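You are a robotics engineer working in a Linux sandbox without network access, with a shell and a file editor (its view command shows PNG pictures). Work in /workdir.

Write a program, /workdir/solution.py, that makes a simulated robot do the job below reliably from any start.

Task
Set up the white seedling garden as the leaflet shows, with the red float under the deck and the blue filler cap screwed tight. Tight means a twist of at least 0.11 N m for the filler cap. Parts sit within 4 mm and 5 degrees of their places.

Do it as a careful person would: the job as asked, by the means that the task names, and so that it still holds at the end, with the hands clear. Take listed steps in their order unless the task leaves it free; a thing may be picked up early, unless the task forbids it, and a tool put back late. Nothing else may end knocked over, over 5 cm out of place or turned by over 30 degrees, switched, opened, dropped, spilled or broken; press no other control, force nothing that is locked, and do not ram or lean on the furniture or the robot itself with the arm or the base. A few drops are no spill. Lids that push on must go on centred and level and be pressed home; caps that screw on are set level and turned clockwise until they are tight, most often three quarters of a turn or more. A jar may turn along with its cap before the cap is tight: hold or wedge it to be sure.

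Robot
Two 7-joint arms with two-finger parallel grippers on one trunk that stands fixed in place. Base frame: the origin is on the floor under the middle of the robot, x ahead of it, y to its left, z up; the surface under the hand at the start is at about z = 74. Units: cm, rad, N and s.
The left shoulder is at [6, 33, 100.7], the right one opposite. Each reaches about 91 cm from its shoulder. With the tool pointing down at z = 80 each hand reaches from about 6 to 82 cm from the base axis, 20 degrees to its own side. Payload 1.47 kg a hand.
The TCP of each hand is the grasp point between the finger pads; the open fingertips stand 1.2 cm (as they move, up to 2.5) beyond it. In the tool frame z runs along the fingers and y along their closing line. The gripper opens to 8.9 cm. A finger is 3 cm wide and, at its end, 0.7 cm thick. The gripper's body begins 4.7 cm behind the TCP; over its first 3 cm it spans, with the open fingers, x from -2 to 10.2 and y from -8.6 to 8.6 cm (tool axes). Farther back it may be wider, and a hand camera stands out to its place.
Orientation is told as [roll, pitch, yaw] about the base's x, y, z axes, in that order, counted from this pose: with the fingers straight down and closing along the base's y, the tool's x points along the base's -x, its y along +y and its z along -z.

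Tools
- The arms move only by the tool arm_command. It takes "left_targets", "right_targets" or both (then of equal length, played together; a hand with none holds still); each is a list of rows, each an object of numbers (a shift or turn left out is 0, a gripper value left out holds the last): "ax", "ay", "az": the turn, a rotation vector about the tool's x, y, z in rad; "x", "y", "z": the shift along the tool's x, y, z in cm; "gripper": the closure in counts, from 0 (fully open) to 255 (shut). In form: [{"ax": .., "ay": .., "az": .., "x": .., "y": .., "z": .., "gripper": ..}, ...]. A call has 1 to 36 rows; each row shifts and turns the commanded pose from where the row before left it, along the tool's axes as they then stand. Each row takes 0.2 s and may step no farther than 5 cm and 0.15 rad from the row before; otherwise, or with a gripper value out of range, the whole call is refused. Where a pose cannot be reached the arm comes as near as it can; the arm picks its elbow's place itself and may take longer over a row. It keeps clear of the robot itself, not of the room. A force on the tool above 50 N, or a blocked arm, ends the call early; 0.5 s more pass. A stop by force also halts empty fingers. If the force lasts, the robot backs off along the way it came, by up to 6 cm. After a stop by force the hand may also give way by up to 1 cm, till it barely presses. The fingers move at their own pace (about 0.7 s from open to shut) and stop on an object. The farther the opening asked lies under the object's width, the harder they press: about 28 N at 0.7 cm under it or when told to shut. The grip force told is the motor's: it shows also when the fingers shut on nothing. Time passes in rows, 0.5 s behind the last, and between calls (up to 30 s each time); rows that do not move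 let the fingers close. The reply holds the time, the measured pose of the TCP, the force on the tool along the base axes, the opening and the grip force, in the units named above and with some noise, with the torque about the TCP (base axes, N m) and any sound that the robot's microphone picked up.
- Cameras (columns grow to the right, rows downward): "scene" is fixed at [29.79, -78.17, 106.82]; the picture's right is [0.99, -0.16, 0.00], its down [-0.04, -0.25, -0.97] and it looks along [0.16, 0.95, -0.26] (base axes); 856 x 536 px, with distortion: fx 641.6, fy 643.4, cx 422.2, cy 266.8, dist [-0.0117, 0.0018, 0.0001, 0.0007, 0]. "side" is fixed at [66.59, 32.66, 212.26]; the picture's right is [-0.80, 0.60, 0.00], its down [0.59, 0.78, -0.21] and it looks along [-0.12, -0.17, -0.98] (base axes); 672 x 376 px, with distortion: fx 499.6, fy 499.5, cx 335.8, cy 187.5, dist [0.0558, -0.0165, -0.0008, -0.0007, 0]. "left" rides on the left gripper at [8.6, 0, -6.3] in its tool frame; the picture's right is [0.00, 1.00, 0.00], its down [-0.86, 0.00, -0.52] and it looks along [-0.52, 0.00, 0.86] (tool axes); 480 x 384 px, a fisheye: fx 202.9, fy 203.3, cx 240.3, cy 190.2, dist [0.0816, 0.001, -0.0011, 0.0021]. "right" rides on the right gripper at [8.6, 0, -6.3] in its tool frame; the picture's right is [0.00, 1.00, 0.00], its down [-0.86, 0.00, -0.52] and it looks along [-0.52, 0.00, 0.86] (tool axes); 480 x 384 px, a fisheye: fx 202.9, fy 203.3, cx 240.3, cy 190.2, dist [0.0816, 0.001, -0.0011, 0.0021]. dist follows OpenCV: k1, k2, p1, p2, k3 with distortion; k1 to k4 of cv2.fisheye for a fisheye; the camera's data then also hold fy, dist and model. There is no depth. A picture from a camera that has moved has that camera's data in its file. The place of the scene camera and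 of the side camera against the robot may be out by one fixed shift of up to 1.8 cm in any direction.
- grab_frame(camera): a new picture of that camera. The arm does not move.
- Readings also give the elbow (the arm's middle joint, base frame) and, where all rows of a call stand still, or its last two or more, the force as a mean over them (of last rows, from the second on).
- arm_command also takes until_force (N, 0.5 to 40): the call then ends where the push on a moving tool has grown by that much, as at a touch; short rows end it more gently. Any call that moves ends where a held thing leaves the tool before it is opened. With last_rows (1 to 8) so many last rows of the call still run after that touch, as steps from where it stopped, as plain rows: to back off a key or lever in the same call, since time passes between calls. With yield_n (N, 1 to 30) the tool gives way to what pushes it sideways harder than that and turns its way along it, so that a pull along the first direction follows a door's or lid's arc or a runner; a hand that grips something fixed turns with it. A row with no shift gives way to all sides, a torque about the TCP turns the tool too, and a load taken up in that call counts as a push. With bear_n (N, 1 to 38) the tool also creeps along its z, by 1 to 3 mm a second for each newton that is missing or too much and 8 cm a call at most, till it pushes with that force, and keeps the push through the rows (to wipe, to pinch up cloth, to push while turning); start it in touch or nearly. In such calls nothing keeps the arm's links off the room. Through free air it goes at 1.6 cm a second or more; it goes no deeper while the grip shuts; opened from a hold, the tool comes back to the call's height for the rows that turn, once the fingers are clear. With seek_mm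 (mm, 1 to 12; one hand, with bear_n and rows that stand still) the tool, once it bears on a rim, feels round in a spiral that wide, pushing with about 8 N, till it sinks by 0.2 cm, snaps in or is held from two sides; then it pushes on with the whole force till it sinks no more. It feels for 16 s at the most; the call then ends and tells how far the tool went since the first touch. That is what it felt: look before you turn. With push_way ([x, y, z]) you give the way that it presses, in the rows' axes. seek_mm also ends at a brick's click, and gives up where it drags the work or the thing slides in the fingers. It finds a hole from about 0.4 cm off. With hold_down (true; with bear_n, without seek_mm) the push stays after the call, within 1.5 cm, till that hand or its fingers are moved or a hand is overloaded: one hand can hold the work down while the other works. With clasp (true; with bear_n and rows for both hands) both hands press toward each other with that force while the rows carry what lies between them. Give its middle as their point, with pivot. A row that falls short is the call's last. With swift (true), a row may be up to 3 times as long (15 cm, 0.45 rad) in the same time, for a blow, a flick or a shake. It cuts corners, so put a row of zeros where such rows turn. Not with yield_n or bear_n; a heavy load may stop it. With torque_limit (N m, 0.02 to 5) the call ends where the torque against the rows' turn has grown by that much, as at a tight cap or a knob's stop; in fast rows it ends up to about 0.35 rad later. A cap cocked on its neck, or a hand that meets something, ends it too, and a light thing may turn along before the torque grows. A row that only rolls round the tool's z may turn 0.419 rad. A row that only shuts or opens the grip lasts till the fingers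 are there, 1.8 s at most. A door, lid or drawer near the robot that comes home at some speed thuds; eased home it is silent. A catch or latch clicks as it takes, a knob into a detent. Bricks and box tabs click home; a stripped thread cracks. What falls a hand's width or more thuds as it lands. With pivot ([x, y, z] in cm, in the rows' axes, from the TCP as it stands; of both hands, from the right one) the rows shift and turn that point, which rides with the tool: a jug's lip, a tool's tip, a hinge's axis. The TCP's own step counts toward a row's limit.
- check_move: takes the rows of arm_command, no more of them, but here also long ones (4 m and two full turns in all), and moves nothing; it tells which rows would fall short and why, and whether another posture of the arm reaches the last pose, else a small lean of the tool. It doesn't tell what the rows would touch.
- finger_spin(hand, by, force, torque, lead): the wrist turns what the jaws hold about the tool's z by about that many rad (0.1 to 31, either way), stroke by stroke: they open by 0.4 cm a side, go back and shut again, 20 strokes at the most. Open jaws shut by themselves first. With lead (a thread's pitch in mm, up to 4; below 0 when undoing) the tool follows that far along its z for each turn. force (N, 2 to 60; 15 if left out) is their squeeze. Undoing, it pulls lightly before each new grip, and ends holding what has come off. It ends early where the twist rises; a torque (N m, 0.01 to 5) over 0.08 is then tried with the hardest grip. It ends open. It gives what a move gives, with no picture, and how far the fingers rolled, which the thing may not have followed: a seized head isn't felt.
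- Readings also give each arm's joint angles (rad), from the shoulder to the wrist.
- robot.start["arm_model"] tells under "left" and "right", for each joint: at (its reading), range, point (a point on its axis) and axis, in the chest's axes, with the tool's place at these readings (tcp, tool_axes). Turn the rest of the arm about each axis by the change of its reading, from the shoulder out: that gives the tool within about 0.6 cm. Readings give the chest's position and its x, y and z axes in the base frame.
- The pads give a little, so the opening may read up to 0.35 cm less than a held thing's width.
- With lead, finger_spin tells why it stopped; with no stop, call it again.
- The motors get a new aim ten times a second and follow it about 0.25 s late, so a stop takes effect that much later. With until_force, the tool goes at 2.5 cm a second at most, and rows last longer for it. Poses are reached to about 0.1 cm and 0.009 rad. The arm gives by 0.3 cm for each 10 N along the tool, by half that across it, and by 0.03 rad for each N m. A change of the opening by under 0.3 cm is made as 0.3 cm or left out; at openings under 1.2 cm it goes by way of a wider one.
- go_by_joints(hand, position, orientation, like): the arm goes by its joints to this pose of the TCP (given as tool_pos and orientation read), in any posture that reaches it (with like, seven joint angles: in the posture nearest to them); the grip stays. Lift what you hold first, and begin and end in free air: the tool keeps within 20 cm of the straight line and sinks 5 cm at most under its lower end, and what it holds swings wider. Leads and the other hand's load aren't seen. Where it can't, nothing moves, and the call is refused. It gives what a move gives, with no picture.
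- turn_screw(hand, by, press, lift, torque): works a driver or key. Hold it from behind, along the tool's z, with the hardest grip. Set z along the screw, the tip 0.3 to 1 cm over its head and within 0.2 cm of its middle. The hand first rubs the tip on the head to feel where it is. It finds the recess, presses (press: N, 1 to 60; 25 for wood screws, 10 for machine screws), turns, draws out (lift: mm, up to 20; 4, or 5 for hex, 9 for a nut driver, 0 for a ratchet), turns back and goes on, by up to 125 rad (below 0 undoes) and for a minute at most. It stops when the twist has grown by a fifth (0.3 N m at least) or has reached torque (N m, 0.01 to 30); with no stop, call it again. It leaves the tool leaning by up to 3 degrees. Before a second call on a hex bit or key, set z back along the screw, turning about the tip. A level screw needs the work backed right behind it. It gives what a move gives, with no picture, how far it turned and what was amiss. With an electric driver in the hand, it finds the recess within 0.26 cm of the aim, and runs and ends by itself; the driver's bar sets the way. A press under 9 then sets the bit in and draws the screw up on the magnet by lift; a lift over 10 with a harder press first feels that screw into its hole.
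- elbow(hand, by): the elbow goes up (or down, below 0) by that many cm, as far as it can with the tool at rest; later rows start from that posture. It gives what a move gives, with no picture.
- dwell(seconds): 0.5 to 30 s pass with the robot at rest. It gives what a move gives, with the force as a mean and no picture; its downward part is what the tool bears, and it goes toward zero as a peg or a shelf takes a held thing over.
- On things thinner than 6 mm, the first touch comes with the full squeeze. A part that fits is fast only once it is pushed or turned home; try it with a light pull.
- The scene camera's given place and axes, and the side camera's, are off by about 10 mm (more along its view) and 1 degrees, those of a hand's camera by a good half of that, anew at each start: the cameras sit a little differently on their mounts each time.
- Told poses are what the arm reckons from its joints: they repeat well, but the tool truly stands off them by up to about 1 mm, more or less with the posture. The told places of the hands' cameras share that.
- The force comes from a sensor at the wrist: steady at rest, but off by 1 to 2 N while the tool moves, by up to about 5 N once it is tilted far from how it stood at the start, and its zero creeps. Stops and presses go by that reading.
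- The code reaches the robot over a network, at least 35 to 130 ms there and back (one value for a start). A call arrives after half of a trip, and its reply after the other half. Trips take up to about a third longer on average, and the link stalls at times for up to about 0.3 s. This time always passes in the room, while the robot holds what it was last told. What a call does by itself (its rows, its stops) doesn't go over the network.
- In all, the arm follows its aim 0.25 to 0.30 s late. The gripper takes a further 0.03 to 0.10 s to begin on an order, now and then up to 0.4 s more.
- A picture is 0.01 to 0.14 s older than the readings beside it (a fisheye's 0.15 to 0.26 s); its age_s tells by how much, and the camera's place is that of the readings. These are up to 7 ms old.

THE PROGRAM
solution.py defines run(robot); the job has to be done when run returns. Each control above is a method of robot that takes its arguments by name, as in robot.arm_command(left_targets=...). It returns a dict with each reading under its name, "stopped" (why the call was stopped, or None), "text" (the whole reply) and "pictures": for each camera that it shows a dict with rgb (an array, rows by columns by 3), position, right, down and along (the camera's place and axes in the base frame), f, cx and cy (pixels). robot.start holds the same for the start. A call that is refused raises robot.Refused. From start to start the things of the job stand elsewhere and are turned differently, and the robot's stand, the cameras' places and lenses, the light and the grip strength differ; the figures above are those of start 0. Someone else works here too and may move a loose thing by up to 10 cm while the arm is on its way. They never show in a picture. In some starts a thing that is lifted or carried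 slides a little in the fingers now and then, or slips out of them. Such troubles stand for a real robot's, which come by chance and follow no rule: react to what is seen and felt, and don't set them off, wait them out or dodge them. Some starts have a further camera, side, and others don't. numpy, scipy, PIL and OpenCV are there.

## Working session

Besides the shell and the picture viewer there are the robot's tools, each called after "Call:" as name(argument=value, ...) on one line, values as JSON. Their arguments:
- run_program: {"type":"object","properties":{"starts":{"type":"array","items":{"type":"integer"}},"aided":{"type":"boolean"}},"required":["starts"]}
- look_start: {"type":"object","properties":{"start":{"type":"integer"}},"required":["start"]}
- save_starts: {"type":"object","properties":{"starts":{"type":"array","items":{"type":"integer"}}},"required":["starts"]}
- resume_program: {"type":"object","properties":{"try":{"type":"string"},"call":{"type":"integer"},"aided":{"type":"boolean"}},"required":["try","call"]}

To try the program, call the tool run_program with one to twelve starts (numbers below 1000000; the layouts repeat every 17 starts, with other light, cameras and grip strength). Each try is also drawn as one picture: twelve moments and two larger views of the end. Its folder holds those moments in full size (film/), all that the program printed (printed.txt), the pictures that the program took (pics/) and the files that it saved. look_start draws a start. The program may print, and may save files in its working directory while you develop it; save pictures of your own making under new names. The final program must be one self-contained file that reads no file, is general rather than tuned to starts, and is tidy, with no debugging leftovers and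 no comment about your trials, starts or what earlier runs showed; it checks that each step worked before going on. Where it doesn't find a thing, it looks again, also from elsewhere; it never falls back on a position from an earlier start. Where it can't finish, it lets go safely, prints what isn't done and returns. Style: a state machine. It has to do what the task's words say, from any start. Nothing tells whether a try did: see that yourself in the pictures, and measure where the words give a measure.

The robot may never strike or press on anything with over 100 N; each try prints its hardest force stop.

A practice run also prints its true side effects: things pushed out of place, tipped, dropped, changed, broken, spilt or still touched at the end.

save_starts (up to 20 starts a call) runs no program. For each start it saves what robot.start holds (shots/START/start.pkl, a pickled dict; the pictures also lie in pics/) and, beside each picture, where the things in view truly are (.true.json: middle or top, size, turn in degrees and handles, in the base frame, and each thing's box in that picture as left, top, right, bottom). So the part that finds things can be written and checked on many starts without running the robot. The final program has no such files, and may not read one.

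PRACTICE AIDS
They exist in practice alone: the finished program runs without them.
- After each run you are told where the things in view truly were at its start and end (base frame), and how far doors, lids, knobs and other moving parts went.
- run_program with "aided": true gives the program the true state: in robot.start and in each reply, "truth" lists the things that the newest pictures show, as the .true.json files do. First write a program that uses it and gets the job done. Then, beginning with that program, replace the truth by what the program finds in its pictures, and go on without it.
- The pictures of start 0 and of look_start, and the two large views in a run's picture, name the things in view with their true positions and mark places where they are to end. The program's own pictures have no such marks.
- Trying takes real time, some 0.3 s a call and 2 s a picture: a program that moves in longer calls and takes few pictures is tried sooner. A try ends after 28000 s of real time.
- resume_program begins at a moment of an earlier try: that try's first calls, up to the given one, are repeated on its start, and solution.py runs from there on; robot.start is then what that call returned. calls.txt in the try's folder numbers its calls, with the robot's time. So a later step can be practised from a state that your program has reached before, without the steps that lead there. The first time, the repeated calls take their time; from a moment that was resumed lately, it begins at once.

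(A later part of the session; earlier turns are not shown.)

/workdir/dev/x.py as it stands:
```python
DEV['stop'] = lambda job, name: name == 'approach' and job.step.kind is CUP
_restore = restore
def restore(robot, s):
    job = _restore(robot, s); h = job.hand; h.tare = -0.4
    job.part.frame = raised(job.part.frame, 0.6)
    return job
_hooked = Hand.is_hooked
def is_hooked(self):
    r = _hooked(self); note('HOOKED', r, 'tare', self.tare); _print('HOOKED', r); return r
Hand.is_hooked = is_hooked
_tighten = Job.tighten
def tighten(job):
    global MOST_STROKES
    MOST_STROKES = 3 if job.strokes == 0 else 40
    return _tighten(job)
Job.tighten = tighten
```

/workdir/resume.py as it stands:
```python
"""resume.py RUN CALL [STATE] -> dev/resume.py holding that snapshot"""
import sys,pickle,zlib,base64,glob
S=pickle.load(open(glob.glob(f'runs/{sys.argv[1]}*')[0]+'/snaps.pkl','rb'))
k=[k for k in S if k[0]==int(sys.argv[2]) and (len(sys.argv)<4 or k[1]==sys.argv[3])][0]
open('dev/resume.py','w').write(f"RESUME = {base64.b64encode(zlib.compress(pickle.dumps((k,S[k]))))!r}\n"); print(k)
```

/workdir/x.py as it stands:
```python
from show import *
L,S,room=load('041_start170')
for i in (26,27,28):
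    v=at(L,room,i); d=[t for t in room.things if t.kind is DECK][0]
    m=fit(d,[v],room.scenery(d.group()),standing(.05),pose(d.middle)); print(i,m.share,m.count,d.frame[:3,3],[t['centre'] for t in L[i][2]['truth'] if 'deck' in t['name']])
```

```bash
cd /workdir && cat src/j_job.py
```

```text
# ---------------------------------------------------------------- the state machine

TOUCH, TIGHT, LEEWAY = 4.0, 0.2, 0.25
MOST_SETBACKS, MOST_STROKES = 10, 40
# To come off its thread, the cap is turned back so far past where it was set on.
UNHOOK = 0.25
# Where to aim in turn, against the seat, when a part lands on a rim.
FEEL = ((0, 0), (0.15, 0), (-0.15, 0), (0, 0.15), (0, -0.15), (0.3, 0), (-0.3, 0))
# Shifts along the tool's x and z, and turns about its y, by which a part may have slid.
SMALL_SLIDES = list(product((-1.2, 0, 1.2), (-1.2, 0, 1.2), (0,)))
LONG_SLIDES = [(x, 0, 0) for x in (-9, -7, -5, -3, 3, 5, 7, 9)]
ALL_SLIDES = list(product((-1.6, 0, 1.6), (-4.5, -3, -1.5, 0, 1.5), (-0.8, -0.4, 0, 0.4, 0.8)))


class Job:
    """Each state is a method that returns the next state; a Setback leads to recover."""

    def __init__(self, robot):
        self.room = Room(robot)
        self.mirages, self.setbacks, self.record, self.patience = [], 0, 0, 0
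        self.step = self.part = self.plan = self.origin = self.held = self.heading = None
        self.targets, self.views, self.misses, self.strokes, self.usual_share = [], [], 0, 0, 1.0

    def run(self, state):
        while state:
            try:
                state = state()
            except (Setback, self.room.robot.Refused) as trouble:
                print(f"Setback: {trouble}")
                self.setbacks += 1
                state = self.recover if self.setbacks < MOST_SETBACKS else self.finish

    @property
    def hand(self):
        return self.plan.hand

    @property
    def destination(self):
        return self.room.seat_of(self.step)

    @property
    def blind(self):
        """Whether the held part hides its base from the hand's camera, or that looks too flat."""
        return self.step.long or self.plan.hold[2, :3] @ CAMERA_SIGHT > -0.4

    def open_steps(self):
        """The steps that are still to do, stage by stage."""
        stages = ([step for step in stage if step.name not in self.room.placed] for stage in STAGES)
        return [stage for stage in stages if stage]

    def lookouts(self):
        """Points over the table, on each hand's side, that show all of it between them."""
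        return [np.array([x, y, TABLE]) for x in (58, 72, 46) for y in (-22, 24)]

    # Finding the parts

    def survey(self):
        """Find all things on the table, and how the hands' cameras sit."""
        room = self.room
        room.things, room.unknown, views = [], UNSURVEYED, list(room.first_views)
        for hand, point in zip((room.right, room.left), self.lookouts()[2 * (self.setbacks % 3):]):
            views += hand.look_round(point, 44, (0, hand.arm.sign * np.pi / 2, np.pi))
            hand.rest()
        deck, tank = Thing(DECK), Thing(TANK)
        for deck.frame, _ in spot(deck, views, [], STANDING, room.top)[:1]:
            frames = [deck.frame @ spin for spin in spins(2)]
            deck.frame = fit_from(frames, deck, views[2:3], [], with_mount(1.0)).frame
        room.things.append(deck)
        room.calibrate(room.right, deck, views, 1.0)
        room.calibrate(room.left, deck, views, 0.1)
        room.find_table([view for view in views if view.hand is room.left])
        if room.add(lambda: Thing(BAR), views) + room.add(lambda: tank, views) + room.add(loaded_rack, views):
            raise Setback("the tank, the lamp bar or the rack isn't to be seen")
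        room.orient(tank, views)
        behind = (tank.frame[0, 3] + 5, room.top[0, 1] - 10), room.top[1]
        room.add(leaflet, views, 2, behind, yaws=np.arange(-1.8, -1.3, 0.05))
        room.unknown = []
        for hand in room.hands:
            close = hand.look_round(deck.frame[:3, 3], 22, np.arange(4) * np.pi / 2)
            hand.rest()
            room.calibrate(hand, deck, close, 0.1, 0.3)
            views += close
        for kind, count in ((FLOAT, 1), (CAP, 1), (CUP, 3), (PLUG, 3), (DOME, 3)):
            room.missing.update((part, []) for part in room.add(lambda: Thing(kind), views, count))
        room.map_strangers(views)
        room.tank = room.placed["tank"] = tank
        self.setbacks = 0
        return self.choose

    def search(self):
        """Look for what is missing: first round where it was last known, then all over."""
        room, views, tried = self.room, [], {}
        last = [np.r_[thing.middle[:2], TABLE] for thing, haunts in room.missing.items() if haunts]
        for point, distance in chain(product(last[:1], [34]), product(self.lookouts(), [44])):
            views = views[-3:] + room.look(point, distance)
            if views:
                room.take_stock(views)
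                for thing in list(room.missing):
                    room.refind(thing, views, tried.setdefault(thing, list(self.mirages)))
            if not room.missing:
                return self.examine if self.plan and self.hand.riders else self.choose
        print(f"The {next(iter(room.missing)).name} is nowhere to be seen.")
        return self.finish

    # Taking a part to its seat

    def choose(self):
        """Take up the next open step, with the part last handled or the one with farthest to go."""
        room = self.room
        if room.missing:
            return self.search
        if not self.open_steps():
            return self.finish
        options = [(step, part) for step in self.open_steps()[0] for part in room.things
                   if part.kind is step.kind and part not in room.placed.values()]
        for step, part in options:
            if step.kind is not CAP and is_at(part, room.seat_of(step)):
                part.mount(room.placed[step.base], step.seat)
                room.placed[step.name] = part
                return self.choose
        options.sort(key=lambda option: -norm((room.seat_of(option[0]) - option[1].frame)[:3, 3]))
        strays = [option for option in options if option[1] is self.part]
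        others = [option for option in options if option[1] is not self.part]
        for plan in filter(None, chain(plans_for(room, strays), plans_for(room, others))):
            self.plan, self.part, self.step = plan._replace(leeway=LEEWAY), plan.part, plan.step
            return self.approach
        _, part = (strays + others)[0]
        print(f"No hand has a way to take the {part.name} from where it seems to be.")
        self.mirages.append(part.middle)
        room.miss(part)
        return self.reconsider()

    def approach(self):
        """Bring the open hand over the part, and see whether it is still there."""
        room, hand, part = self.room, self.hand, self.part
        hand.other.rest()
        if self.plan.slide is None and self.step.base and self.blind:
            seat = self.destination
            views = hand.look_round(seat[:3, 3], 20, yaw_of(seat) + np.array([0, np.pi]))
            room.refit(room.tank, views or room.look(seat[:3, 3], 26), 0.5)
        way = way_to_part(self.plan, room.obstacles(hand, [part]))
        if np.isinf(way.cost):
            return self.reconsider()
        part.frame = way.frame
        hand.set_opening(self.plan.grip.opening)
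        hand.travel(way.joints)
        self.views = [hand.picture()]
        room.refit(part, self.views, 0.5)
        return self.grasp if self.plan.slide is None else self.draw

    def grasp(self):
        """Reach in with another look on the way, close the fingers and lift the part."""
        room, hand, part = self.room, self.hand, self.part
        grip, hold = self.plan.grip, self.plan.hold
        hand.shift(raised(part.frame @ hold, 7.5))
        for height in (3.5, 0):
            if hand.shift(raised(part.frame @ hold, height), until_force=TOUCH):
                raise Setback(f"the hand met something on its way to the {part.name}")
            self.views.append(hand.picture())
            room.refit(part, self.views, 0.1)
        hand.shift(part.frame @ hold)
        if part.lies_flat:
            hand.shift(raised(hand.frame, -0.5), step=0.1, until_force=2)
            hand.shift(raised(hand.frame, 0.1))
        hand.set_opening(0)
        if abs(hand.opening - grip.width + 0.15) > 0.45:
            raise Setback(f"the fingers didn't close on the {part.name}")
        self.origin, self.misses, self.usual_share, self.patience = part.frame, 0, 1.0, self.setbacks + 2
        self.targets = [self.step, *places_aside(room, part), aside(part.kind, part.frame)]
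        part.mount(hand)
        part.local = pose((0, -carry(part.local, grip.point)[1], 0)) @ part.local
        if self.cap_has_caught():
            return self.tighten
        if hand.shift(raised(hand.frame, PICK_RISE), step=2.5) or not hand.grips:
            raise Setback(f"the {part.name} didn't come along")
        return self.carry

    def carry(self):
        """Bring the part over the first of its targets that it can reach as it is held."""
        room, hand = self.room, self.hand
        self.held = self.part.local
        for target in self.targets:
            for drop in np.arange(target.drop, max(target.drop, target.fall) + 0.1, 0.7):
                self.step = target._replace(drop=drop)
                plan = self.plan._replace(step=self.step, hold=inverse(self.held))
                way = way_to_seat(plan, room.obstacles(hand))
                if np.isfinite(way.cost):
                    self.heading = pose(rotation=self.destination[:3, :3].T @ way.frame[:3, :3])
                    with suppress(Unreachable):
                        hand.travel(way.joints)
                        return self.aim if target.base else self.put_down
        raise Setback(f"there is no way to put the {self.part.name} anywhere")

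    def goal(self, height):
        """The tool's pose that holds the part so high over its seat."""
        seat = self.destination @ pose((*FEEL[self.misses % len(FEEL)], 0)) @ self.heading
        return raised(seat, height) @ inverse(self.part.local)

    def height(self):
        """How far the held part is above where the fingers should bring it."""
        return (self.part.frame - self.destination)[2, 3] - self.step.drop

    def fit_load(self, views, others, slides):
        """The matches of the held part where it is thought to be, and where it may have slid."""
        hand, part = self.hand, self.part
        held, slides = (HELD_LONG, slides + LONG_SLIDES) if part.kind in (DECK, BAR) else (HELD, slides)
        kept = fit(part, views, others, held, hand.frame)
        if min(kept.share, kept.crosswise) > 0.75:
            return kept, kept
        frames = [hand.frame @ nudge((x, 0, z, 0, swing, 0)) @ part.local for x, z, swing in slides]
        return kept, fit_from(frames, part, views, others, np.maximum(SLID, held), hand.frame)

    def aim(self):
        """Measure the seat, and the part in the fingers, and line them up."""
        room, hand, part, step = self.room, self.hand, self.part, self.step
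        views = []
        for doubt in (0.5, 0.1):
            views.append(hand.picture())
            part.local = self.held
            if not hand.grips:
                raise Setback(f"the {part.name} isn't in the hand")
            kept, slid = self.fit_load([view.carried() for view in views], [], SMALL_SLIDES)
            least = min(self.usual_share - 0.15, max(0.45, slid.share - 0.22))
            if kept.share < least or not is_at(part, kept.frame, 1.3):
                self.usual_share = kept.share
                raise Setback(f"the {part.name} seems to have slid in the fingers")
            if kept.share > (0.55 if step.long else 0.7):
                part.frame = kept.frame
            if not self.blind:
                room.refit(room.tank, views, doubt)
            if hand.shift(self.goal(max(step.lead, step.drop) + 0.7), until_force=TOUCH):
                raise Setback(f"the {part.name} met something over its seat")
        return self.seat

    def cap_has_caught(self):
        """Whether the hand holds the cap on its thread, so that it would lift the deck too."""
        on_neck = self.step.kind is CAP and self.step.base and is_at(self.part, self.destination, 2)
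        return on_neck and self.hand.is_hooked()

    def goes_in(self, **options):
        """Press the part home, if it needs that; tells whether it is in."""
        hand, step = self.hand, self.step
        if step.push:
            hand.press(step.push, self.height(), **options)
            hand.ease()
        if not hand.grips:
            raise Setback(f"the {step.name} slipped out")
        return abs(self.height()) < step.play or self.cap_has_caught()

    def seat(self):
        """Lower the part into its seat; if it stays on a rim, feel round, and then aim anew."""
        hand, step = self.hand, self.step
        hand.shift(self.goal(step.drop - 0.4 * bool(step.push)), step=0.2, until_force=TOUCH)
        if self.goes_in() or step.seek and self.height() > 0 and self.goes_in(seek_mm=step.seek):
            self.strokes = 0
            return self.tighten if step.kind is CAP else self.release
        hand.shift(raised(hand.frame, step.lead + 2.5 - step.drop - self.height()), step=0.5)
        self.misses += 1
        if self.misses == len(FEEL):
            raise Setback(f"the {step.name} doesn't go in")
        return self.examine if self.misses == (1 if step.seek else 3) else self.aim

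    def tighten(self):
        """Turn the cap clockwise, stroke by stroke, bearing down so that the tank stays put."""
        room, hand, cap = self.room, self.hand, self.part
        grip, hold = self.plan.grip, self.plan.hold
        if norm((cap.frame - self.destination)[:2, 3]) > 0.35:
            room.refit(room.tank, [hand.picture()], 0.7)
        centre = self.destination[:3, 3] + 0.15 * UP
        obstacles = room.obstacles(hand, room.tank.group())
        for self.strokes in range(self.strokes + 1, self.strokes + MOST_STROKES):
            slack, first = hand.twist(centre), hand.frame
            angle = hand.swing_room(centre, -1, hand.beads(), obstacles) + 0.3
            if angle < 0 and hand.swing(centre, angle, 0.09, torque_limit=0.15, **hand.bearing(6)):
                for _ in range(7):
                    hand.swing(centre, -0.06, 0.03, **hand.bearing(6))
                    if hand.twist(centre) - slack > TIGHT:
                        hand.ease()
                        if self.strokes > 1:
                            return self.release
                        hand.swing(centre, yaw_of(first @ inverse(hand.frame)) % (2 * np.pi) + UNHOOK, 0.09)
                        raise Setback("the cap is cocked on its neck")
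            hand.ease()
            hand.set_opening(grip.width + RELEASE_ROOM)
            hand.shift(upright(*centre, yaw_of(cap.frame)) @ hold)
            hand.swing(centre, hand.swing_room(centre, 1, hand.beads(), obstacles), 0.14)
            hand.shift(upright(*centre, yaw_of(cap.frame)) @ hold)
            hand.set_opening(0)
            cap.local = inverse(hold)
            if not hand.grips:
                break
        self.let_go()
        raise Setback("the cap doesn't get tight")

    def let_go(self):
        hand = self.hand
        hand.set_opening(self.plan.grip.width + RELEASE_ROOM)
        self.part.mount(None)
        hand.shift(raised(hand.frame, 7), step=2)

    def release(self):
        self.let_go()
        self.part.mount(self.room.placed[self.step.base], self.step.seat)
        return self.check

    def check(self):
        """See that the part has its seat; at a stage's end, that all in sight still have theirs.

        The domes get their last check before the lamp bar shades them.
        """
        room, part, kind = self.room, self.part, self.step.kind
        views, stage_done = [self.hand.picture()], len(self.open_steps()[0]) == 1
        room.placed[self.step.name] = part
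        room.refit(room.tank, views, 0.4)
        if stage_done or not room.is_seated(part, views):
            tall = kind in (POST, BAR)
            views += room.look(room.tank.middle + 4 * UP, 30 if tall else 24,
                               (-0.6, 0.6), 0.55 if kind is FLOAT else 0.8,
                               wrap(yaw_of(room.tank.frame) + np.pi / 2, np.pi))
            room.refit(room.tank, views, 0.1)
            kinds = [FLOAT, *MARKERS, POST, DOME if kind is POST else BAR] if tall else [kind]
            for name, other in list(room.placed.items()):
                if other.kind in kinds and not room.confirm(other, views):
                    room.miss(room.placed.pop(name))
        if room.missing:
            raise Setback(f"the {next(iter(room.missing)).name} isn't in its seat")
        if len(room.placed) > self.record:
            self.record, self.setbacks, self.mirages = len(room.placed), 0, []
        return self.choose

    # Mending what went wrong

    def examine(self):
        """Have the other hand's camera tell how the part sits in the fingers."""
        room, hand, part = self.room, self.hand, self.part
        own = hand.picture()
        views = room.look(part.middle, 24, (-1.2, -0.4, 0.4, 1.2), 1.0)
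        hand.other.rest()
        others = room.scenery([part]) + hand.solids(hand.joints)
        kept, slid = self.fit_load([own] + views, others, ALL_SLIDES)
        if not hand.grips:
            raise Setback(f"the {part.name} isn't in the hand")
        if slid.share > max(1.1 * kept.share, FOUND):
            part.frame = slid.frame
            self.usual_share = fit(part, [own], [], HELD, hand.frame).share
        elif kept.share > FOUND:
            part.frame = kept.frame
        if views and self.blind:
            room.refit(room.tank, views, 0.3)
        return self.carry

    def draw(self):
        """Press on a part that the fingers can't get round, and slide it into the open."""
        hand, part, plan = self.hand, self.part, self.plan
        hand.shift(raised(part.frame @ plan.hold, 2), until_force=TOUCH)
        if not hand.shift(raised(part.frame @ plan.hold, -2), step=0.2, until_force=TOUCH):
            raise Setback(f"the fingers didn't come down on the {part.name}")
        start = hand.frame
        hand.shift(pose(plan.slide) @ start, step=0.4, **hand.bearing(8))
        part.frame = pose((hand.frame - start)[:3, 3] * (1, 1, 0)) @ part.frame
        hand.shift(raised(hand.frame, PICK_RISE))
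        self.room.refit(part, [hand.picture()], 0.8)
        return self.reconsider()

    def reconsider(self):
        """Choose anew after a move that brought no part to its seat."""
        self.setbacks += 1
        return self.choose if self.setbacks < MOST_SETBACKS else self.finish

    def put_down(self):
        """Set the part on the table, and see how it comes to rest."""
        hand = self.hand
        self.misses = 0
        hand.shift(self.goal(self.step.drop + 3))
        hand.shift(self.goal(self.step.drop - 1), step=0.3, until_force=TOUCH)
        hand.ease()
        self.let_go()
        self.room.miss(self.part)
        return self.reconsider()

    def recover(self):
        """Get the hand clear. A held part is carried on, or put down; any other is looked for."""
        room, part = self.room, self.part
        if not room.tank:
            return self.survey
        if self.plan and self.hand.riders and self.hand.grips and not self.cap_has_caught():
            self.hand.shift(raised(self.hand.frame, 3), until_force=8)
            if room.missing:
                return self.search
            if self.misses >= len(FEEL) or self.setbacks > self.patience:
                self.targets = [target for target in self.targets if not target.base] or self.targets
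            return self.examine
        if self.plan and part not in room.placed.values():
            if self.hand.opening < self.plan.grip.width + 0.3:
                self.hand.set_opening(self.plan.grip.width + RELEASE_ROOM)
            if self.hand.frame[2, 3] < part.middle[2] + 8:
                self.hand.shift(raised(self.hand.frame, 8), until_force=8)
            if self.hand.riders:
                room.miss(part, self.origin, self.destination)
            elif part in room.things:
                room.miss(part)
        return self.choose

    def finish(self):
        """Leave the hands empty and clear, and tell what isn't done."""
        troubles = (Setback, self.room.robot.Refused)
        for hand in self.room.hands:
            with suppress(*troubles):
                if hand.riders:
                    hand.shift(raised(hand.frame, TABLE - self.part.floor), step=0.5, until_force=TOUCH)
                    self.let_go()
        for hand in sorted(self.room.hands, key=lambda hand: -hand.frame[0, 3]):
            with suppress(*troubles):
                hand.rest()
        left = [step.name for stage in self.open_steps() for step in stage]
        print("Not done: " + ", ".join(left) if left else "The garden is set up.")


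def run(robot):
    job = Job(robot)
    job.run(job.survey)
```

```bash
cd /workdir && cat src/g_hand.py
```

```text
# ---------------------------------------------------------------- moving a hand

CAMERA_SPOT, CAMERA_LEAN = np.array([8.65, 0.0, -6.3]), 0.544
CAMERA_SIGHT = turn((0, -CAMERA_LEAN, 0)) @ UP
GRIP_COUNTS = ((0.0, 0.6, 1.2, 2.6, 4.68, 6.81, 8.89), (255, 240, 220, 180, 120, 60, 0))
MOST_ROWS, GIVE, LOOKING_OPENING = 36, 0.06, 8.0
SLANT_CHOICES, SLANT_COSTS = np.array([0, -0.25, 0.2, -0.5]), (0, 0.2, 0.4, 3)
JOINT_REACH = np.array([1, 1, 1, 1, 0.5, 0.5, 0.2])
# Things of no known kind stand no higher than this.
CLUTTER = TABLE + 7.2


def rows_between(start, goal, step=4.0):
    """The rows of arm_command that lead straight from one pose to another."""
    spin = turn_of(inverse(start) @ goal)
    shift = start[:3, :3].T @ (goal - start)[:3, 3]
    count = min(int(max(norm(shift) / step, norm(spin) / 0.13)) + 1, MOST_ROWS)
    values = [np.r_[turn(-spin * k / count) @ shift, spin] / count for k in range(count)]
    return [dict(zip(("x", "y", "z", "ax", "ay", "az"), row.tolist())) for row in values]


class Hand:
    """One arm with its gripper and camera."""

    def __init__(self, room, side):
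        self.room, self.side, self.riders = room, side, []
        self.arm = Arm(room.readings, side)
        self.home, self.aim, self.trail = self.joints, self.frame, [self.joints]
        self.correction, self.doubt, self.wood, self.tare = np.eye(4), 0.8, np.zeros(3), 0.0

    def reading(self, name):
        return np.array(self.room.readings[f"{self.side}_{name}"], float)

    @property
    def other(self):
        return self.room.hands[self.side == "left"]

    @property
    def frame(self):
        rotation = Rotation.from_euler("xyz", self.reading("orientation")).as_matrix()
        return pose(self.reading("tool_pos"), rotation @ TOOL_DOWN)

    @property
    def joints(self):
        return self.reading("joint angles")

    @property
    def opening(self):
        return float(self.reading("gripper_width"))

    @property
    def grips(self):
        """Whether the fingers press on something."""
        return self.opening > 0.15 and self.reading("grip_force") > 5

    def beads(self, opening=None):
        return np.vstack([PALM_BEADS, finger_beads(self.opening if opening is None else opening)])

    def solids(self, joints):
        centres, radii = self.arm.spheres(joints[None], self.beads()[::2])
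        return [peg(r, z - r, z + r, x, y) for (x, y, z), r in zip(centres[0], radii)]

    # Planning

    def gaps(self, joints, obstacles, spheres):
        """How far each sphere of the arm and hand keeps from the obstacles, in each posture."""
        centres, radii = self.arm.spheres(joints, spheres)
        gaps = obstacles.distance(centres) - radii
        own = len(self.arm.bulk)
        trunk = Bodies([peg(9, 0, self.arm.shoulder[2] + 6, *self.arm.shoulder[:2])])
        gaps[:, own:] = np.minimum(gaps[:, own:], trunk.distance(centres[:, own:]) - radii[own:])
        return gaps

    def postures(self, strokes, obstacles, spheres):
        """For each stroke, a row of tool poses, the cost and first posture of its best way."""
        strokes, ways = np.asarray(strokes), len(ELBOW_OFFSETS)
        goals, offsets = np.repeat(strokes, ways, axis=0), np.tile(ELBOW_OFFSETS, len(strokes))
        near = norm(strokes[..., :3, 3] - WRIST * strokes[..., :3, 2] - self.arm.shoulder) < 72.5
        lowest = strokes[:, np.argmin(strokes[0, :, 2, 3])]
        clear = obstacles.distance(carry(lowest, spheres[:, :3])) > spheres[:, 3]
        alive = np.flatnonzero(np.repeat(near.all(axis=1) & clear.all(axis=1), ways))
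        costs, first = 0.02 * np.abs(offsets), self.arm.seeds(goals[:, 0])
        joints, own = first[alive], len(self.arm.bulk)
        for k in range(goals.shape[1]):
            if not len(alive):
                break
            joints, good = self.arm.solve(goals[alive, k], joints, None if k else offsets[alive])
            if not k:
                first[alive] = joints
                costs[alive] += 0.04 * np.abs(joints - self.joints).sum(axis=1)
            gaps = self.gaps(joints, obstacles, spheres)
            cramped = np.maximum(1 - gaps[:, :own].min(axis=1) / 4, 0) ** 2
            cramped += np.maximum(1 - gaps[:, own:].min(axis=1) / 1.0, 0) ** 2
            cramped += np.maximum(1 - self.arm.slack(joints) / 0.5, 0) ** 2
            cramped += np.maximum(1 - np.abs(joints[:, 5]) / 0.4, 0) ** 2
            costs[alive] += 3 * cramped / goals.shape[1]
            good &= gaps.min(axis=1) > 0
            alive, joints = alive[good], joints[good]
        costs[np.setdiff1d(np.arange(len(costs)), alive)] = np.inf
        best = np.argmin(costs.reshape(-1, ways), axis=1) + ways * np.arange(len(strokes))
        return costs[best], first[best]

    def swing_room(self, centre, sense, spheres, obstacles):
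        """How far the tool can turn about the upright line through a point, up to half a turn."""
        joints, about = self.joints[None], pose(centre)
        for angle in sense * np.arange(1, 22) * 0.15:
            goal = about @ upright(0, 0, 0, angle) @ inverse(about) @ self.frame
            joints, good = self.arm.solve(goal[None], joints)
            if not good[0] or self.gaps(joints, obstacles, spheres).min() < 0:
                break
        return angle - sense * 0.15

    def lifted(self, joints):
        """Postures with the tool raised: a little aside, or drawn in where the arm is stretched."""
        tool = self.arm.tools(joints[None])[0]
        inward = (self.arm.shoulder - tool[:3, 3]) * (1, 1, 0)
        inward = unit(inward) * np.clip((norm(inward) - 55) / 40, 0, 0.4)
        shifts = [(0, y, 4) for y in (0, -3, 3)] + [height * (UP + inward) for height in (8, 13, 19, 26)]
        goals = np.array([pose(shift) @ tool for shift in shifts])
        joints, good = self.arm.solve(goals, np.tile(joints, (len(goals), 1)))
        return list(joints[good])

    def detours(self, start, goal):
        """High postures between two others, with the elbow in all its places, and the way back."""
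        middle = self.arm.tools((start + goal)[None] / 2)[0]
        points = [(*middle[:2, 3], middle[2, 3] + 8), (42, 20 * self.arm.sign, TABLE + 40)]
        tools = np.repeat([pose(point, middle[:3, :3]) for point in points], len(ELBOW_OFFSETS), 0)
        joints, _ = self.arm.solve(tools, self.arm.seeds(tools), np.tile(ELBOW_OFFSETS, 2))
        joints[:, 6] = (start[6] + goal[6]) / 2
        return [*joints[self.arm.slack(joints) > 0.12], *self.trail[-5:-1] * (not self.riders)]

    def leg(self, start, goal):
        """Postures from one to another; with a load they keep it level and on a straight line."""
        ends = self.arm.tools(np.array([start, goal]))
        count = int(norm((ends[1] - ends[0])[:3, 3]) / 12 + np.abs(goal - start)[:6].max()) + 1
        shares = np.linspace(0, 1, 1 + (count if self.riders else 1))[:, None]
        joints = start + shares * (goal - start)
        if len(joints) > 2:
            tools, wanted = self.arm.tools(joints), ends[0] + shares[..., None] * (ends[1] - ends[0])
            for tool, between in zip(tools, wanted):
                upward = tool[:3, :3] @ unit(between[2, :3])
                tool[:] = pose(between[:3, 3], turn(np.cross(upward, UP)) @ tool[:3, :3])
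            solved, good = self.arm.solve(tools[1:-1], joints[1:-1])
            joints[1:-1][good] = solved[good]
        return joints

    def sweep(self, postures):
        """The postures that the arm passes; None if the tool would stray or sag on the way."""
        passed = []
        for start, goal in zip(postures, postures[1:]):
            shares = np.linspace(0, 1, 4 + int(np.abs(goal - start) @ JOINT_REACH / 0.04))[:, None]
            passed.append(start + shares * (goal - start))
            path = self.arm.tools(passed[-1])[:, :3, 3]
            if (norm(path - path[0] - shares * (path[-1] - path[0])).max() > 15
                    or path[:, 2].min() < min(path[0, 2], path[-1, 2]) - 3.5):
                return None
        return np.vstack(passed)

    def route(self, goal):
        """The postures to stop at on the way to a goal posture."""
        start, spheres = self.joints, self.beads()
        for load in self.riders:
            spheres = np.vstack([spheres, beads(load.solids(self.frame))])
        near, wide = self.room.obstacles(self), self.room.obstacles(self, floor=CLUTTER)
        ends = self.gaps(np.array([start, goal]), near, spheres)
        wanted = np.r_[np.zeros(len(self.arm.bulk)), np.full(len(spheres), 1.2)]
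        sides = [[start] + self.lifted(start), [goal] + self.lifted(goal), self.detours(start, goal)]
        nodes = np.vstack(sides)
        side = np.repeat([0, 1, 2], [len(postures) for postures in sides])
        spans = np.abs(nodes[:, None] - nodes) @ JOINT_REACH
        places = self.arm.tools(nodes)[:, :3, 3]
        lengths, last, legs = spans + 0.3, len(sides[0]), {}

        def passable(a, b):
            legs[a, b] = self.leg(nodes[a], nodes[b])
            joints = self.sweep(legs[a, b])
            short = norm((places[a] - places[b])[:2]) < 4 and spans[a, b] < 0.3
            local = short or side[a] == side[b] < 2
            allowed = np.min([wanted] + [ends[k] - 0.3 for k in {side[a], side[b]} - {2}
                                         if local or {a, b} & {0, last}], axis=0)
            obstacles = near if local else wide
            return joints is not None and (self.gaps(joints, obstacles, spheres) > allowed).all()

        while True:
            _, before = dijkstra(lengths, indices=last, return_predecessors=True)
            stops = [0]
            while stops[-1] not in (last, -9999):
                stops.append(before[stops[-1]])
            if stops[-1] != last:
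                raise Unreachable(f"the {self.side} arm has no clear way")
            for a, b in zip(stops, stops[1:]):
                if (a, b) not in legs and not passable(a, b):
                    lengths[a, b] = lengths[b, a] = np.inf
                    break
            else:
                return np.vstack([legs[pair][1:] for pair in zip(stops, stops[1:])])

    # Acting

    def go(self, joints):
        """Go straight to a posture; a way that the robot won't take at once is taken in halves."""
        tool = self.arm.tools(joints[None])[0]
        angles = Rotation.from_matrix(tool[:3, :3] @ TOOL_DOWN).as_euler("xyz")
        try:
            stopped = self.room.call("go_by_joints", hand=self.side, position=tool[:3, 3].tolist(),
                                     orientation=angles.tolist(), like=joints.tolist())
        except self.room.robot.Refused:
            if np.abs(joints - self.joints).max() < 0.4:
                raise
            self.go((self.joints + joints) / 2)
            return self.go(joints)
        self.aim = tool
        self.trail.append(joints)
        if stopped or self.riders and not self.grips:
            raise Setback(f"the {self.side} arm was stopped, or lost its load, on its way")

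    def travel(self, goal):
        """Go to a posture through free air."""
        for joints in self.route(goal):
            self.go(joints)

    def command(self, rows, **options):
        """Play rows; tells why they were cut short, if they were."""
        stopped = self.room.call("arm_command", **{self.side + "_targets": rows}, **options)
        if stopped or "bear_n" in options:
            self.aim = self.frame
        return stopped

    def shift(self, goal, step=4.0, **options):
        """Move the tool straight to a pose."""
        miss = inverse(self.frame) @ self.aim
        start = self.aim if norm(miss[:3, 3]) + 20 * norm(turn_of(miss)) < 0.25 else self.frame
        self.aim = goal
        return self.command(rows_between(start, goal, step), **options)

    def swing(self, centre, angle, step, **options):
        """Turn the tool about the upright line through a point."""
        count = min(int(abs(angle) / step) + 1, MOST_ROWS)
        row = dict(zip(("ax", "ay", "az"), (self.frame[2, :3] * angle / count).tolist()))
        pivot = carry(inverse(self.frame), centre).tolist()
        self.aim = upright(*centre, angle) @ pose(-centre) @ self.aim
        return self.command([row] * count, pivot=pivot, **options)

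    def bearing(self, force):
        """The options that make the tool push straight down with a force."""
        return {"bear_n": force, "push_way": (-self.frame[2, :3]).tolist()}

    def twist(self, centre):
        """The mean torque on the tool about the upright line through a point."""
        self.room.call("dwell", seconds=0.5)
        lever = (self.frame[:3, 3] - centre) / 100
        return (self.reading("torque") + np.cross(lever, self.reading("wrist_force")))[2]

    def is_hooked(self):
        """Try a light pull: whether more weight comes along than at the last picture."""
        start = self.frame
        self.shift(raised(start, 0.7), step=0.35)
        self.room.call("dwell", seconds=1.5)
        hooked = self.reading("wrist_force")[2] < self.tare - 0.7
        if hooked:
            self.shift(start, step=0.35)
        return hooked

    def press(self, force, depth, **options):
        """Bear down for as long as it takes to sink so deep."""
        self.command([{"z": 0.0}] * (8 + int(3 * max(depth, 0))), **self.bearing(force), **options)

    def ease(self):
        """Take the strain of a push off the arm, so that it won't sink when the fingers open."""
        self.command(rows_between(self.frame, raised(self.frame, GIVE * self.reading("wrist_force")[2])))
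        self.aim = self.frame

    def set_opening(self, opening):
        self.command([{"gripper": int(round(np.interp(opening, *GRIP_COUNTS)))}])

    def picture(self):
        self.room.call("dwell", seconds=0.5)
        self.tare = self.reading("wrist_force")[2]
        return View(self, self.room.robot.grab_frame(camera=self.side)["pictures"][self.side])

    def look_at(self, point, distance, bearing, slant):
        """Take a picture of a point, looking along about this bearing and this far off upright."""
        tools = []
        for heading, lean in product(bearing + np.array([0, -0.3, 0.3]), slant + SLANT_CHOICES):
            rotation = turn(heading * UP) @ turn((0, CAMERA_LEAN - lean, 0)) @ TOOL_DOWN
            tools.append([pose(point - rotation @ (CAMERA_SPOT + distance * CAMERA_SIGHT), rotation)])
        obstacles = self.room.obstacles(self, floor=CLUTTER)
        costs, joints = self.postures(tools, obstacles, self.beads(FULL_OPENING) + (0, 0, 0, 1.5))
        scenery = opaque(self.room.scenery())
        costs += [4 * scenery.hide(carry(tool, CAMERA_SPOT), point)[0] for tool, in tools]
        costs += np.tile(SLANT_COSTS, 3)
        if np.isinf(costs.min()):
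            raise Unreachable(f"the {self.side} camera can't be brought into place")
        self.travel(joints[np.argmin(costs)])
        if self.opening < LOOKING_OPENING - 0.3:
            self.set_opening(LOOKING_OPENING)
        return self.picture()

    def look_round(self, point, distance, bearings, slant=0.55):
        """Pictures of a point from each of the bearings that the hand can take."""
        views = []
        for bearing in bearings:
            with suppress(Unreachable):
                views.append(self.look_at(np.array(point), distance, bearing, slant))
        return views

    def rest(self):
        """Go out of the other hand's way."""
        y = min(32, self.room.wall - 22) if self.side == "left" else -46
        if norm(self.frame[:3, 3] - (30, y, 114)) > 2:
            tools = [[upright(30, y, 114, yaw) @ pose(rotation=TOOL_DOWN)] for yaw in range(6)]
            costs, joints = self.postures(tools, self.room.obstacles(self), self.beads())
            self.travel(joints[np.argmin(costs)])
        self.home = self.joints
```

```bash
cd /workdir && ./build.sh dev/log.py dev/resume.py dev/x.py && python3 -c "import ast;ast.parse(open('solution.py').read())" && cat dev/log.py | head -80; cat tt.sh; ls runs | tail -30
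```

```text
2395 solution.py
import pickle, os, traceback, time, io, base64, zlib
np.set_printoptions(precision=2, suppress=True, linewidth=200)
LOG, SNAPS, DEV = [], {}, {'job': None, 'stop': None}
_trace = open('trace.txt', 'w')
def note(*a): print(*a, file=_trace, flush=True)
def six(f): return np.r_[f[:3, 3], np.degrees(turn_of(f))]
KINDS = {k.name: k for k in [TANK, DECK, FLOAT, CAP, CUP, PLUG, DOME, POST, BAR, RACK, STAND, SHEET] + MARKERS}
def room_state(room):
    ix = lambda b: None if b is None else b.side if isinstance(b, Hand) else room.things.index(b) if b in room.things else None
    return dict(things=[(t.name, ix(t.base), t.local if ix(t.base) is not None else t.frame) for t in room.things], top=room.top,
                hands=[(h.correction, h.doubt, h.wood, h.home) for h in room.hands])
def set_room(room, s):
    room.things = [Thing(KINDS[n]) for n, _, _ in s['things']]; room.top = s['top']; room.unknown = []; room.missing = {}; room.placed = {}; room.tank = next((t for t in room.things if t.kind is TANK), None)
    for h, (h.correction, h.doubt, h.wood, h.home) in zip(room.hands, s['hands']): h.riders = []
    for t, (_, b, local) in zip(room.things, s['things']):
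        t.mount(None if b is None else getattr(room, b) if isinstance(b, str) else room.things[b], local)
def plain(r): return {k: v for k, v in r.items() if k not in ('pictures', 'text')}
class _P(pickle.Pickler):
    def persistent_id(s, o):
        if isinstance(o, type) and globals().get(o.__name__) is o: return 'class ' + o.__name__
        if isinstance(o, Kind): return 'kind ' + o.name
        if isinstance(o, Hand): return 'hand ' + o.side
        if isinstance(o, View): return 'none -'
def snapshot(job):
    room = job.room; f = io.BytesIO()
    _P(f).dump(({k: v for k, v in vars(job).items() if k not in ('room', 'views')}, {k: v for k, v in vars(room).items() if k not in ('robot', 'readings', 'left', 'right', 'hands')},
                [{k: v for k, v in vars(h).items() if k not in ('room', 'arm')} for h in room.hands]))
    return dict(blob=f.getvalue(), start=DEV['start'], readings=plain(room.readings))
def restore(robot, s):
    DEV['start'] = s['start']
    room = Room.__new__(Room); room.robot, room.readings = robot, s['start']
    room.left, room.right = room.hands = [Hand(room, side) for side in HANDS]
    room.readings = {**s['readings'], 'stopped': None}
    class U(pickle.Unpickler):
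        def persistent_load(s, i):
            a, b = i.split(' ', 1)
            return globals()[b] if a == 'class' else KINDS[b] if a == 'kind' else getattr(room, b) if a == 'hand' else None
    j, r, hs = U(io.BytesIO(s['blob'])).load()
    job = Job.__new__(Job); job.room, job.views = room, []; vars(job).update(j); vars(room).update(r)
    for h, d in zip(room.hands, hs): vars(h).update(d)
    if 'placed' in j: room.placed = j['placed']
    return job
class Counted:
    def __init__(s, robot): s.r, s.n, s.start, s.Refused = robot, 0, robot.start, robot.Refused
    def __getattr__(s, name):
        def f(**a):
            s.n += 1
            r = getattr(s.r, name)(**a)
            if name == 'grab_frame': DEV['truth'] = r.get('truth')
            return r
        return f
_view_init = View.__init__
def _logged(self, hand, picture):
    _view_init(self, hand, picture)
    self.number = len(LOG)
    LOG.append((hand.side, plain(hand.room.readings), dict(picture, truth=DEV.get('truth')), room_state(hand.room)))
    note(f'  pic {self.number}')
View.__init__ = _logged
_call = Room.call
def _told(self, control, **a):
    t = self.readings['time_s']; s = _call(self, control, **a); r = self.readings
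    side = a.get('hand') or ('left' if 'left_targets' in a else 'right')
    if control == 'go_by_joints':
        note(f"  go {side} {np.array(a['position'])} q {np.array(r[side+'_joint angles'])} dq {np.abs(np.array(r[side+'_joint angles'])-a['like']).max():.2f} dp {norm(np.array(r[side+'_tool_pos'])-a['position']):.2f} w {r[side+'_gripper_width']} {r['time_s']-t:.1f}s {s or ''}")
    elif control == 'dwell' and DEV.get('state') == 'tighten' and r[DEV['job'].hand.side + '_torque'][2] > 0.05:
        note('  dwell', r[DEV['job'].hand.side + '_wrist_force'], r[DEV['job'].hand.side + '_torque'])
    elif control != 'dwell':
        o = {k: v for k, v in a.items() if not k.endswith('targets') and k not in ('push_way', 'pivot')}
        note(f"  {control[:3]} {o or ''} {r[side+'_tool_pos']} m{(getattr(self, side).frame - getattr(self, side).aim)[:3, 3]} F {r[side+'_wrist_force']} T {r[side+'_torque']} w {r[side+'_gripper_width']} g {r[side+'_grip_force']} el {np.array(r[side+'_elbow'])[1]} {r['time_s']-t:.1f}s {(s or '')[:17] + (s or '')[28:90]}".replace(', ', ','))
    extra = [(k, v) for k, v in r.items() if k not in ('pictures', 'text', 'stopped', 'time_s', 'truth') and not k.startswith(('left', 'right', 'chest', 'stopped'))]
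    if extra and extra != DEV.get('extra'): note('     !', extra)
    DEV['extra'] = extra
    if any('leant' in k for k, _ in extra): _print('LEANT', extra[0][0])
    if DEV.get('text'): note(r['text'])
    return s
Room.call = _told
TRUE = {'tank': ('tank', 3.5), 'deck': ('deck', 1.1), 'float': ('float', 4.1), 'net cup': ('cup', 2.5), 'plug': ('plug', 2.6), 'dome': ('dome', 2.3), 'post': ('post', 8.5), 'marker': ('marker', 2.3)}
def error(thing, frame):
    k = TRUE.get(thing.name if 'marker' not in thing.name else 'marker'); T = DEV.get('truth')
    if not k or not T: return ''
#!/bin/bash
# tt.sh RUN_startN from to [width] : trace between two calls
awk -v a=$2 -v b=$3 '/^\[/{c=substr($1,2)+0} c>=a&&c<b' runs/$1/trace.txt | grep -v "^  go\|^  arm  .*g 0\.[0-9] el" | sed 's/  */ /g; s/ T \[[^]]*\]//; s/ el [-0-9.]*//; s/ m\[[^]]*\]//; s/stopped in row/STOP/; s/until_force/uf/' | cut -c1-${4:-120}
056_start293
056_start294
056_start295
056_start296
056_start297
056_start298
056_start299
056_start300
056_start301
056_start302
056_start303
057_start304
057_start305
057_start306
057_start307
057_start308
057_start309
057_start310
057_start311
057_start312
057_start313
057_start314
057_start315
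058_start314
059_start314
060_start314
061_start314
062_start314
063_start314
064_start314
```

Call:
resume_program(try="058_start314", call=150)

```text
start 314: the program ran to its end; ended at 416 s after 102 calls; force stops 0; side effects: none; picture: runs/065_start314/film.png
truly, at the start (base frame, cm): garden tank middle [64.6, -6.9, 77.5], turned -91.0 degrees; level float middle [46.4, -31.0, 78.1], turned 65.0 degrees; garden deck middle [42.3, -5.5, 75.1], turned -90.0 degrees; net cup middle [46.4, 18.4, 76.5], turned 6.0 degrees; seedling plug middle [45.0, 25.1, 76.6], turned 8.0 degrees; clear dome middle [42.7, 36.8, 76.3], turned -149.0 degrees; kale marker middle [57.0, -34.5, 77.5], turned -89.0 degrees; net cup middle [62.3, 21.4, 76.5], turned -140.0 degrees; seedling plug middle [39.1, 26.4, 76.6], turned -36.0 degrees; clear dome middle [78.4, 28.5, 76.3], turned 18.0 degrees; basil marker middle [62.0, -34.4, 77.5], turned -89.0 degrees; net cup middle [51.6, 42.5, 76.5], turned -88.0 degrees; seedling plug middle [58.0, 34.0, 76.6], turned 71.0 degrees; clear dome middle [84.3, 37.8, 76.3], turned -96.0 degrees; chard marker middle [52.0, -34.6, 77.5], turned -89.0 degrees; lamp post middle [68.5, -31.6, 83.5], turned -89.0 degrees
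truly, at the end (base frame, cm): garden tank middle [64.6, -7.0, 77.5], turned -91.0 degrees; level float middle [65.9, 5.2, 78.7], turned 49.0 degrees; garden deck middle [64.6, -7.0, 81.1], turned -91.0 degrees; net cup middle [46.4, 18.4, 76.5], turned 6.0 degrees; seedling plug middle [45.0, 25.1, 76.6], turned 8.0 degrees; clear dome middle [42.7, 36.8, 76.3], turned -149.0 degrees; kale marker middle [57.0, -34.5, 77.5], turned -89.0 degrees; net cup middle [62.3, 21.4, 76.5], turned -140.0 degrees; seedling plug middle [39.1, 26.4, 76.6], turned -36.0 degrees; clear dome middle [78.4, 28.5, 76.3], turned 18.0 degrees; basil marker middle [62.0, -34.4, 77.5], turned -89.0 degrees; net cup middle [51.6, 42.5, 76.5], turned -88.0 degrees; seedling plug middle [58.0, 34.0, 76.6], turned 71.0 degrees; clear dome middle [84.3, 37.8, 76.3], turned -96.0 degrees; chard marker middle [52.0, -34.6, 77.5], turned -89.0 degrees; lamp post middle [68.5, -31.6, 83.5], turned -89.0 degrees
HOOKED True
```

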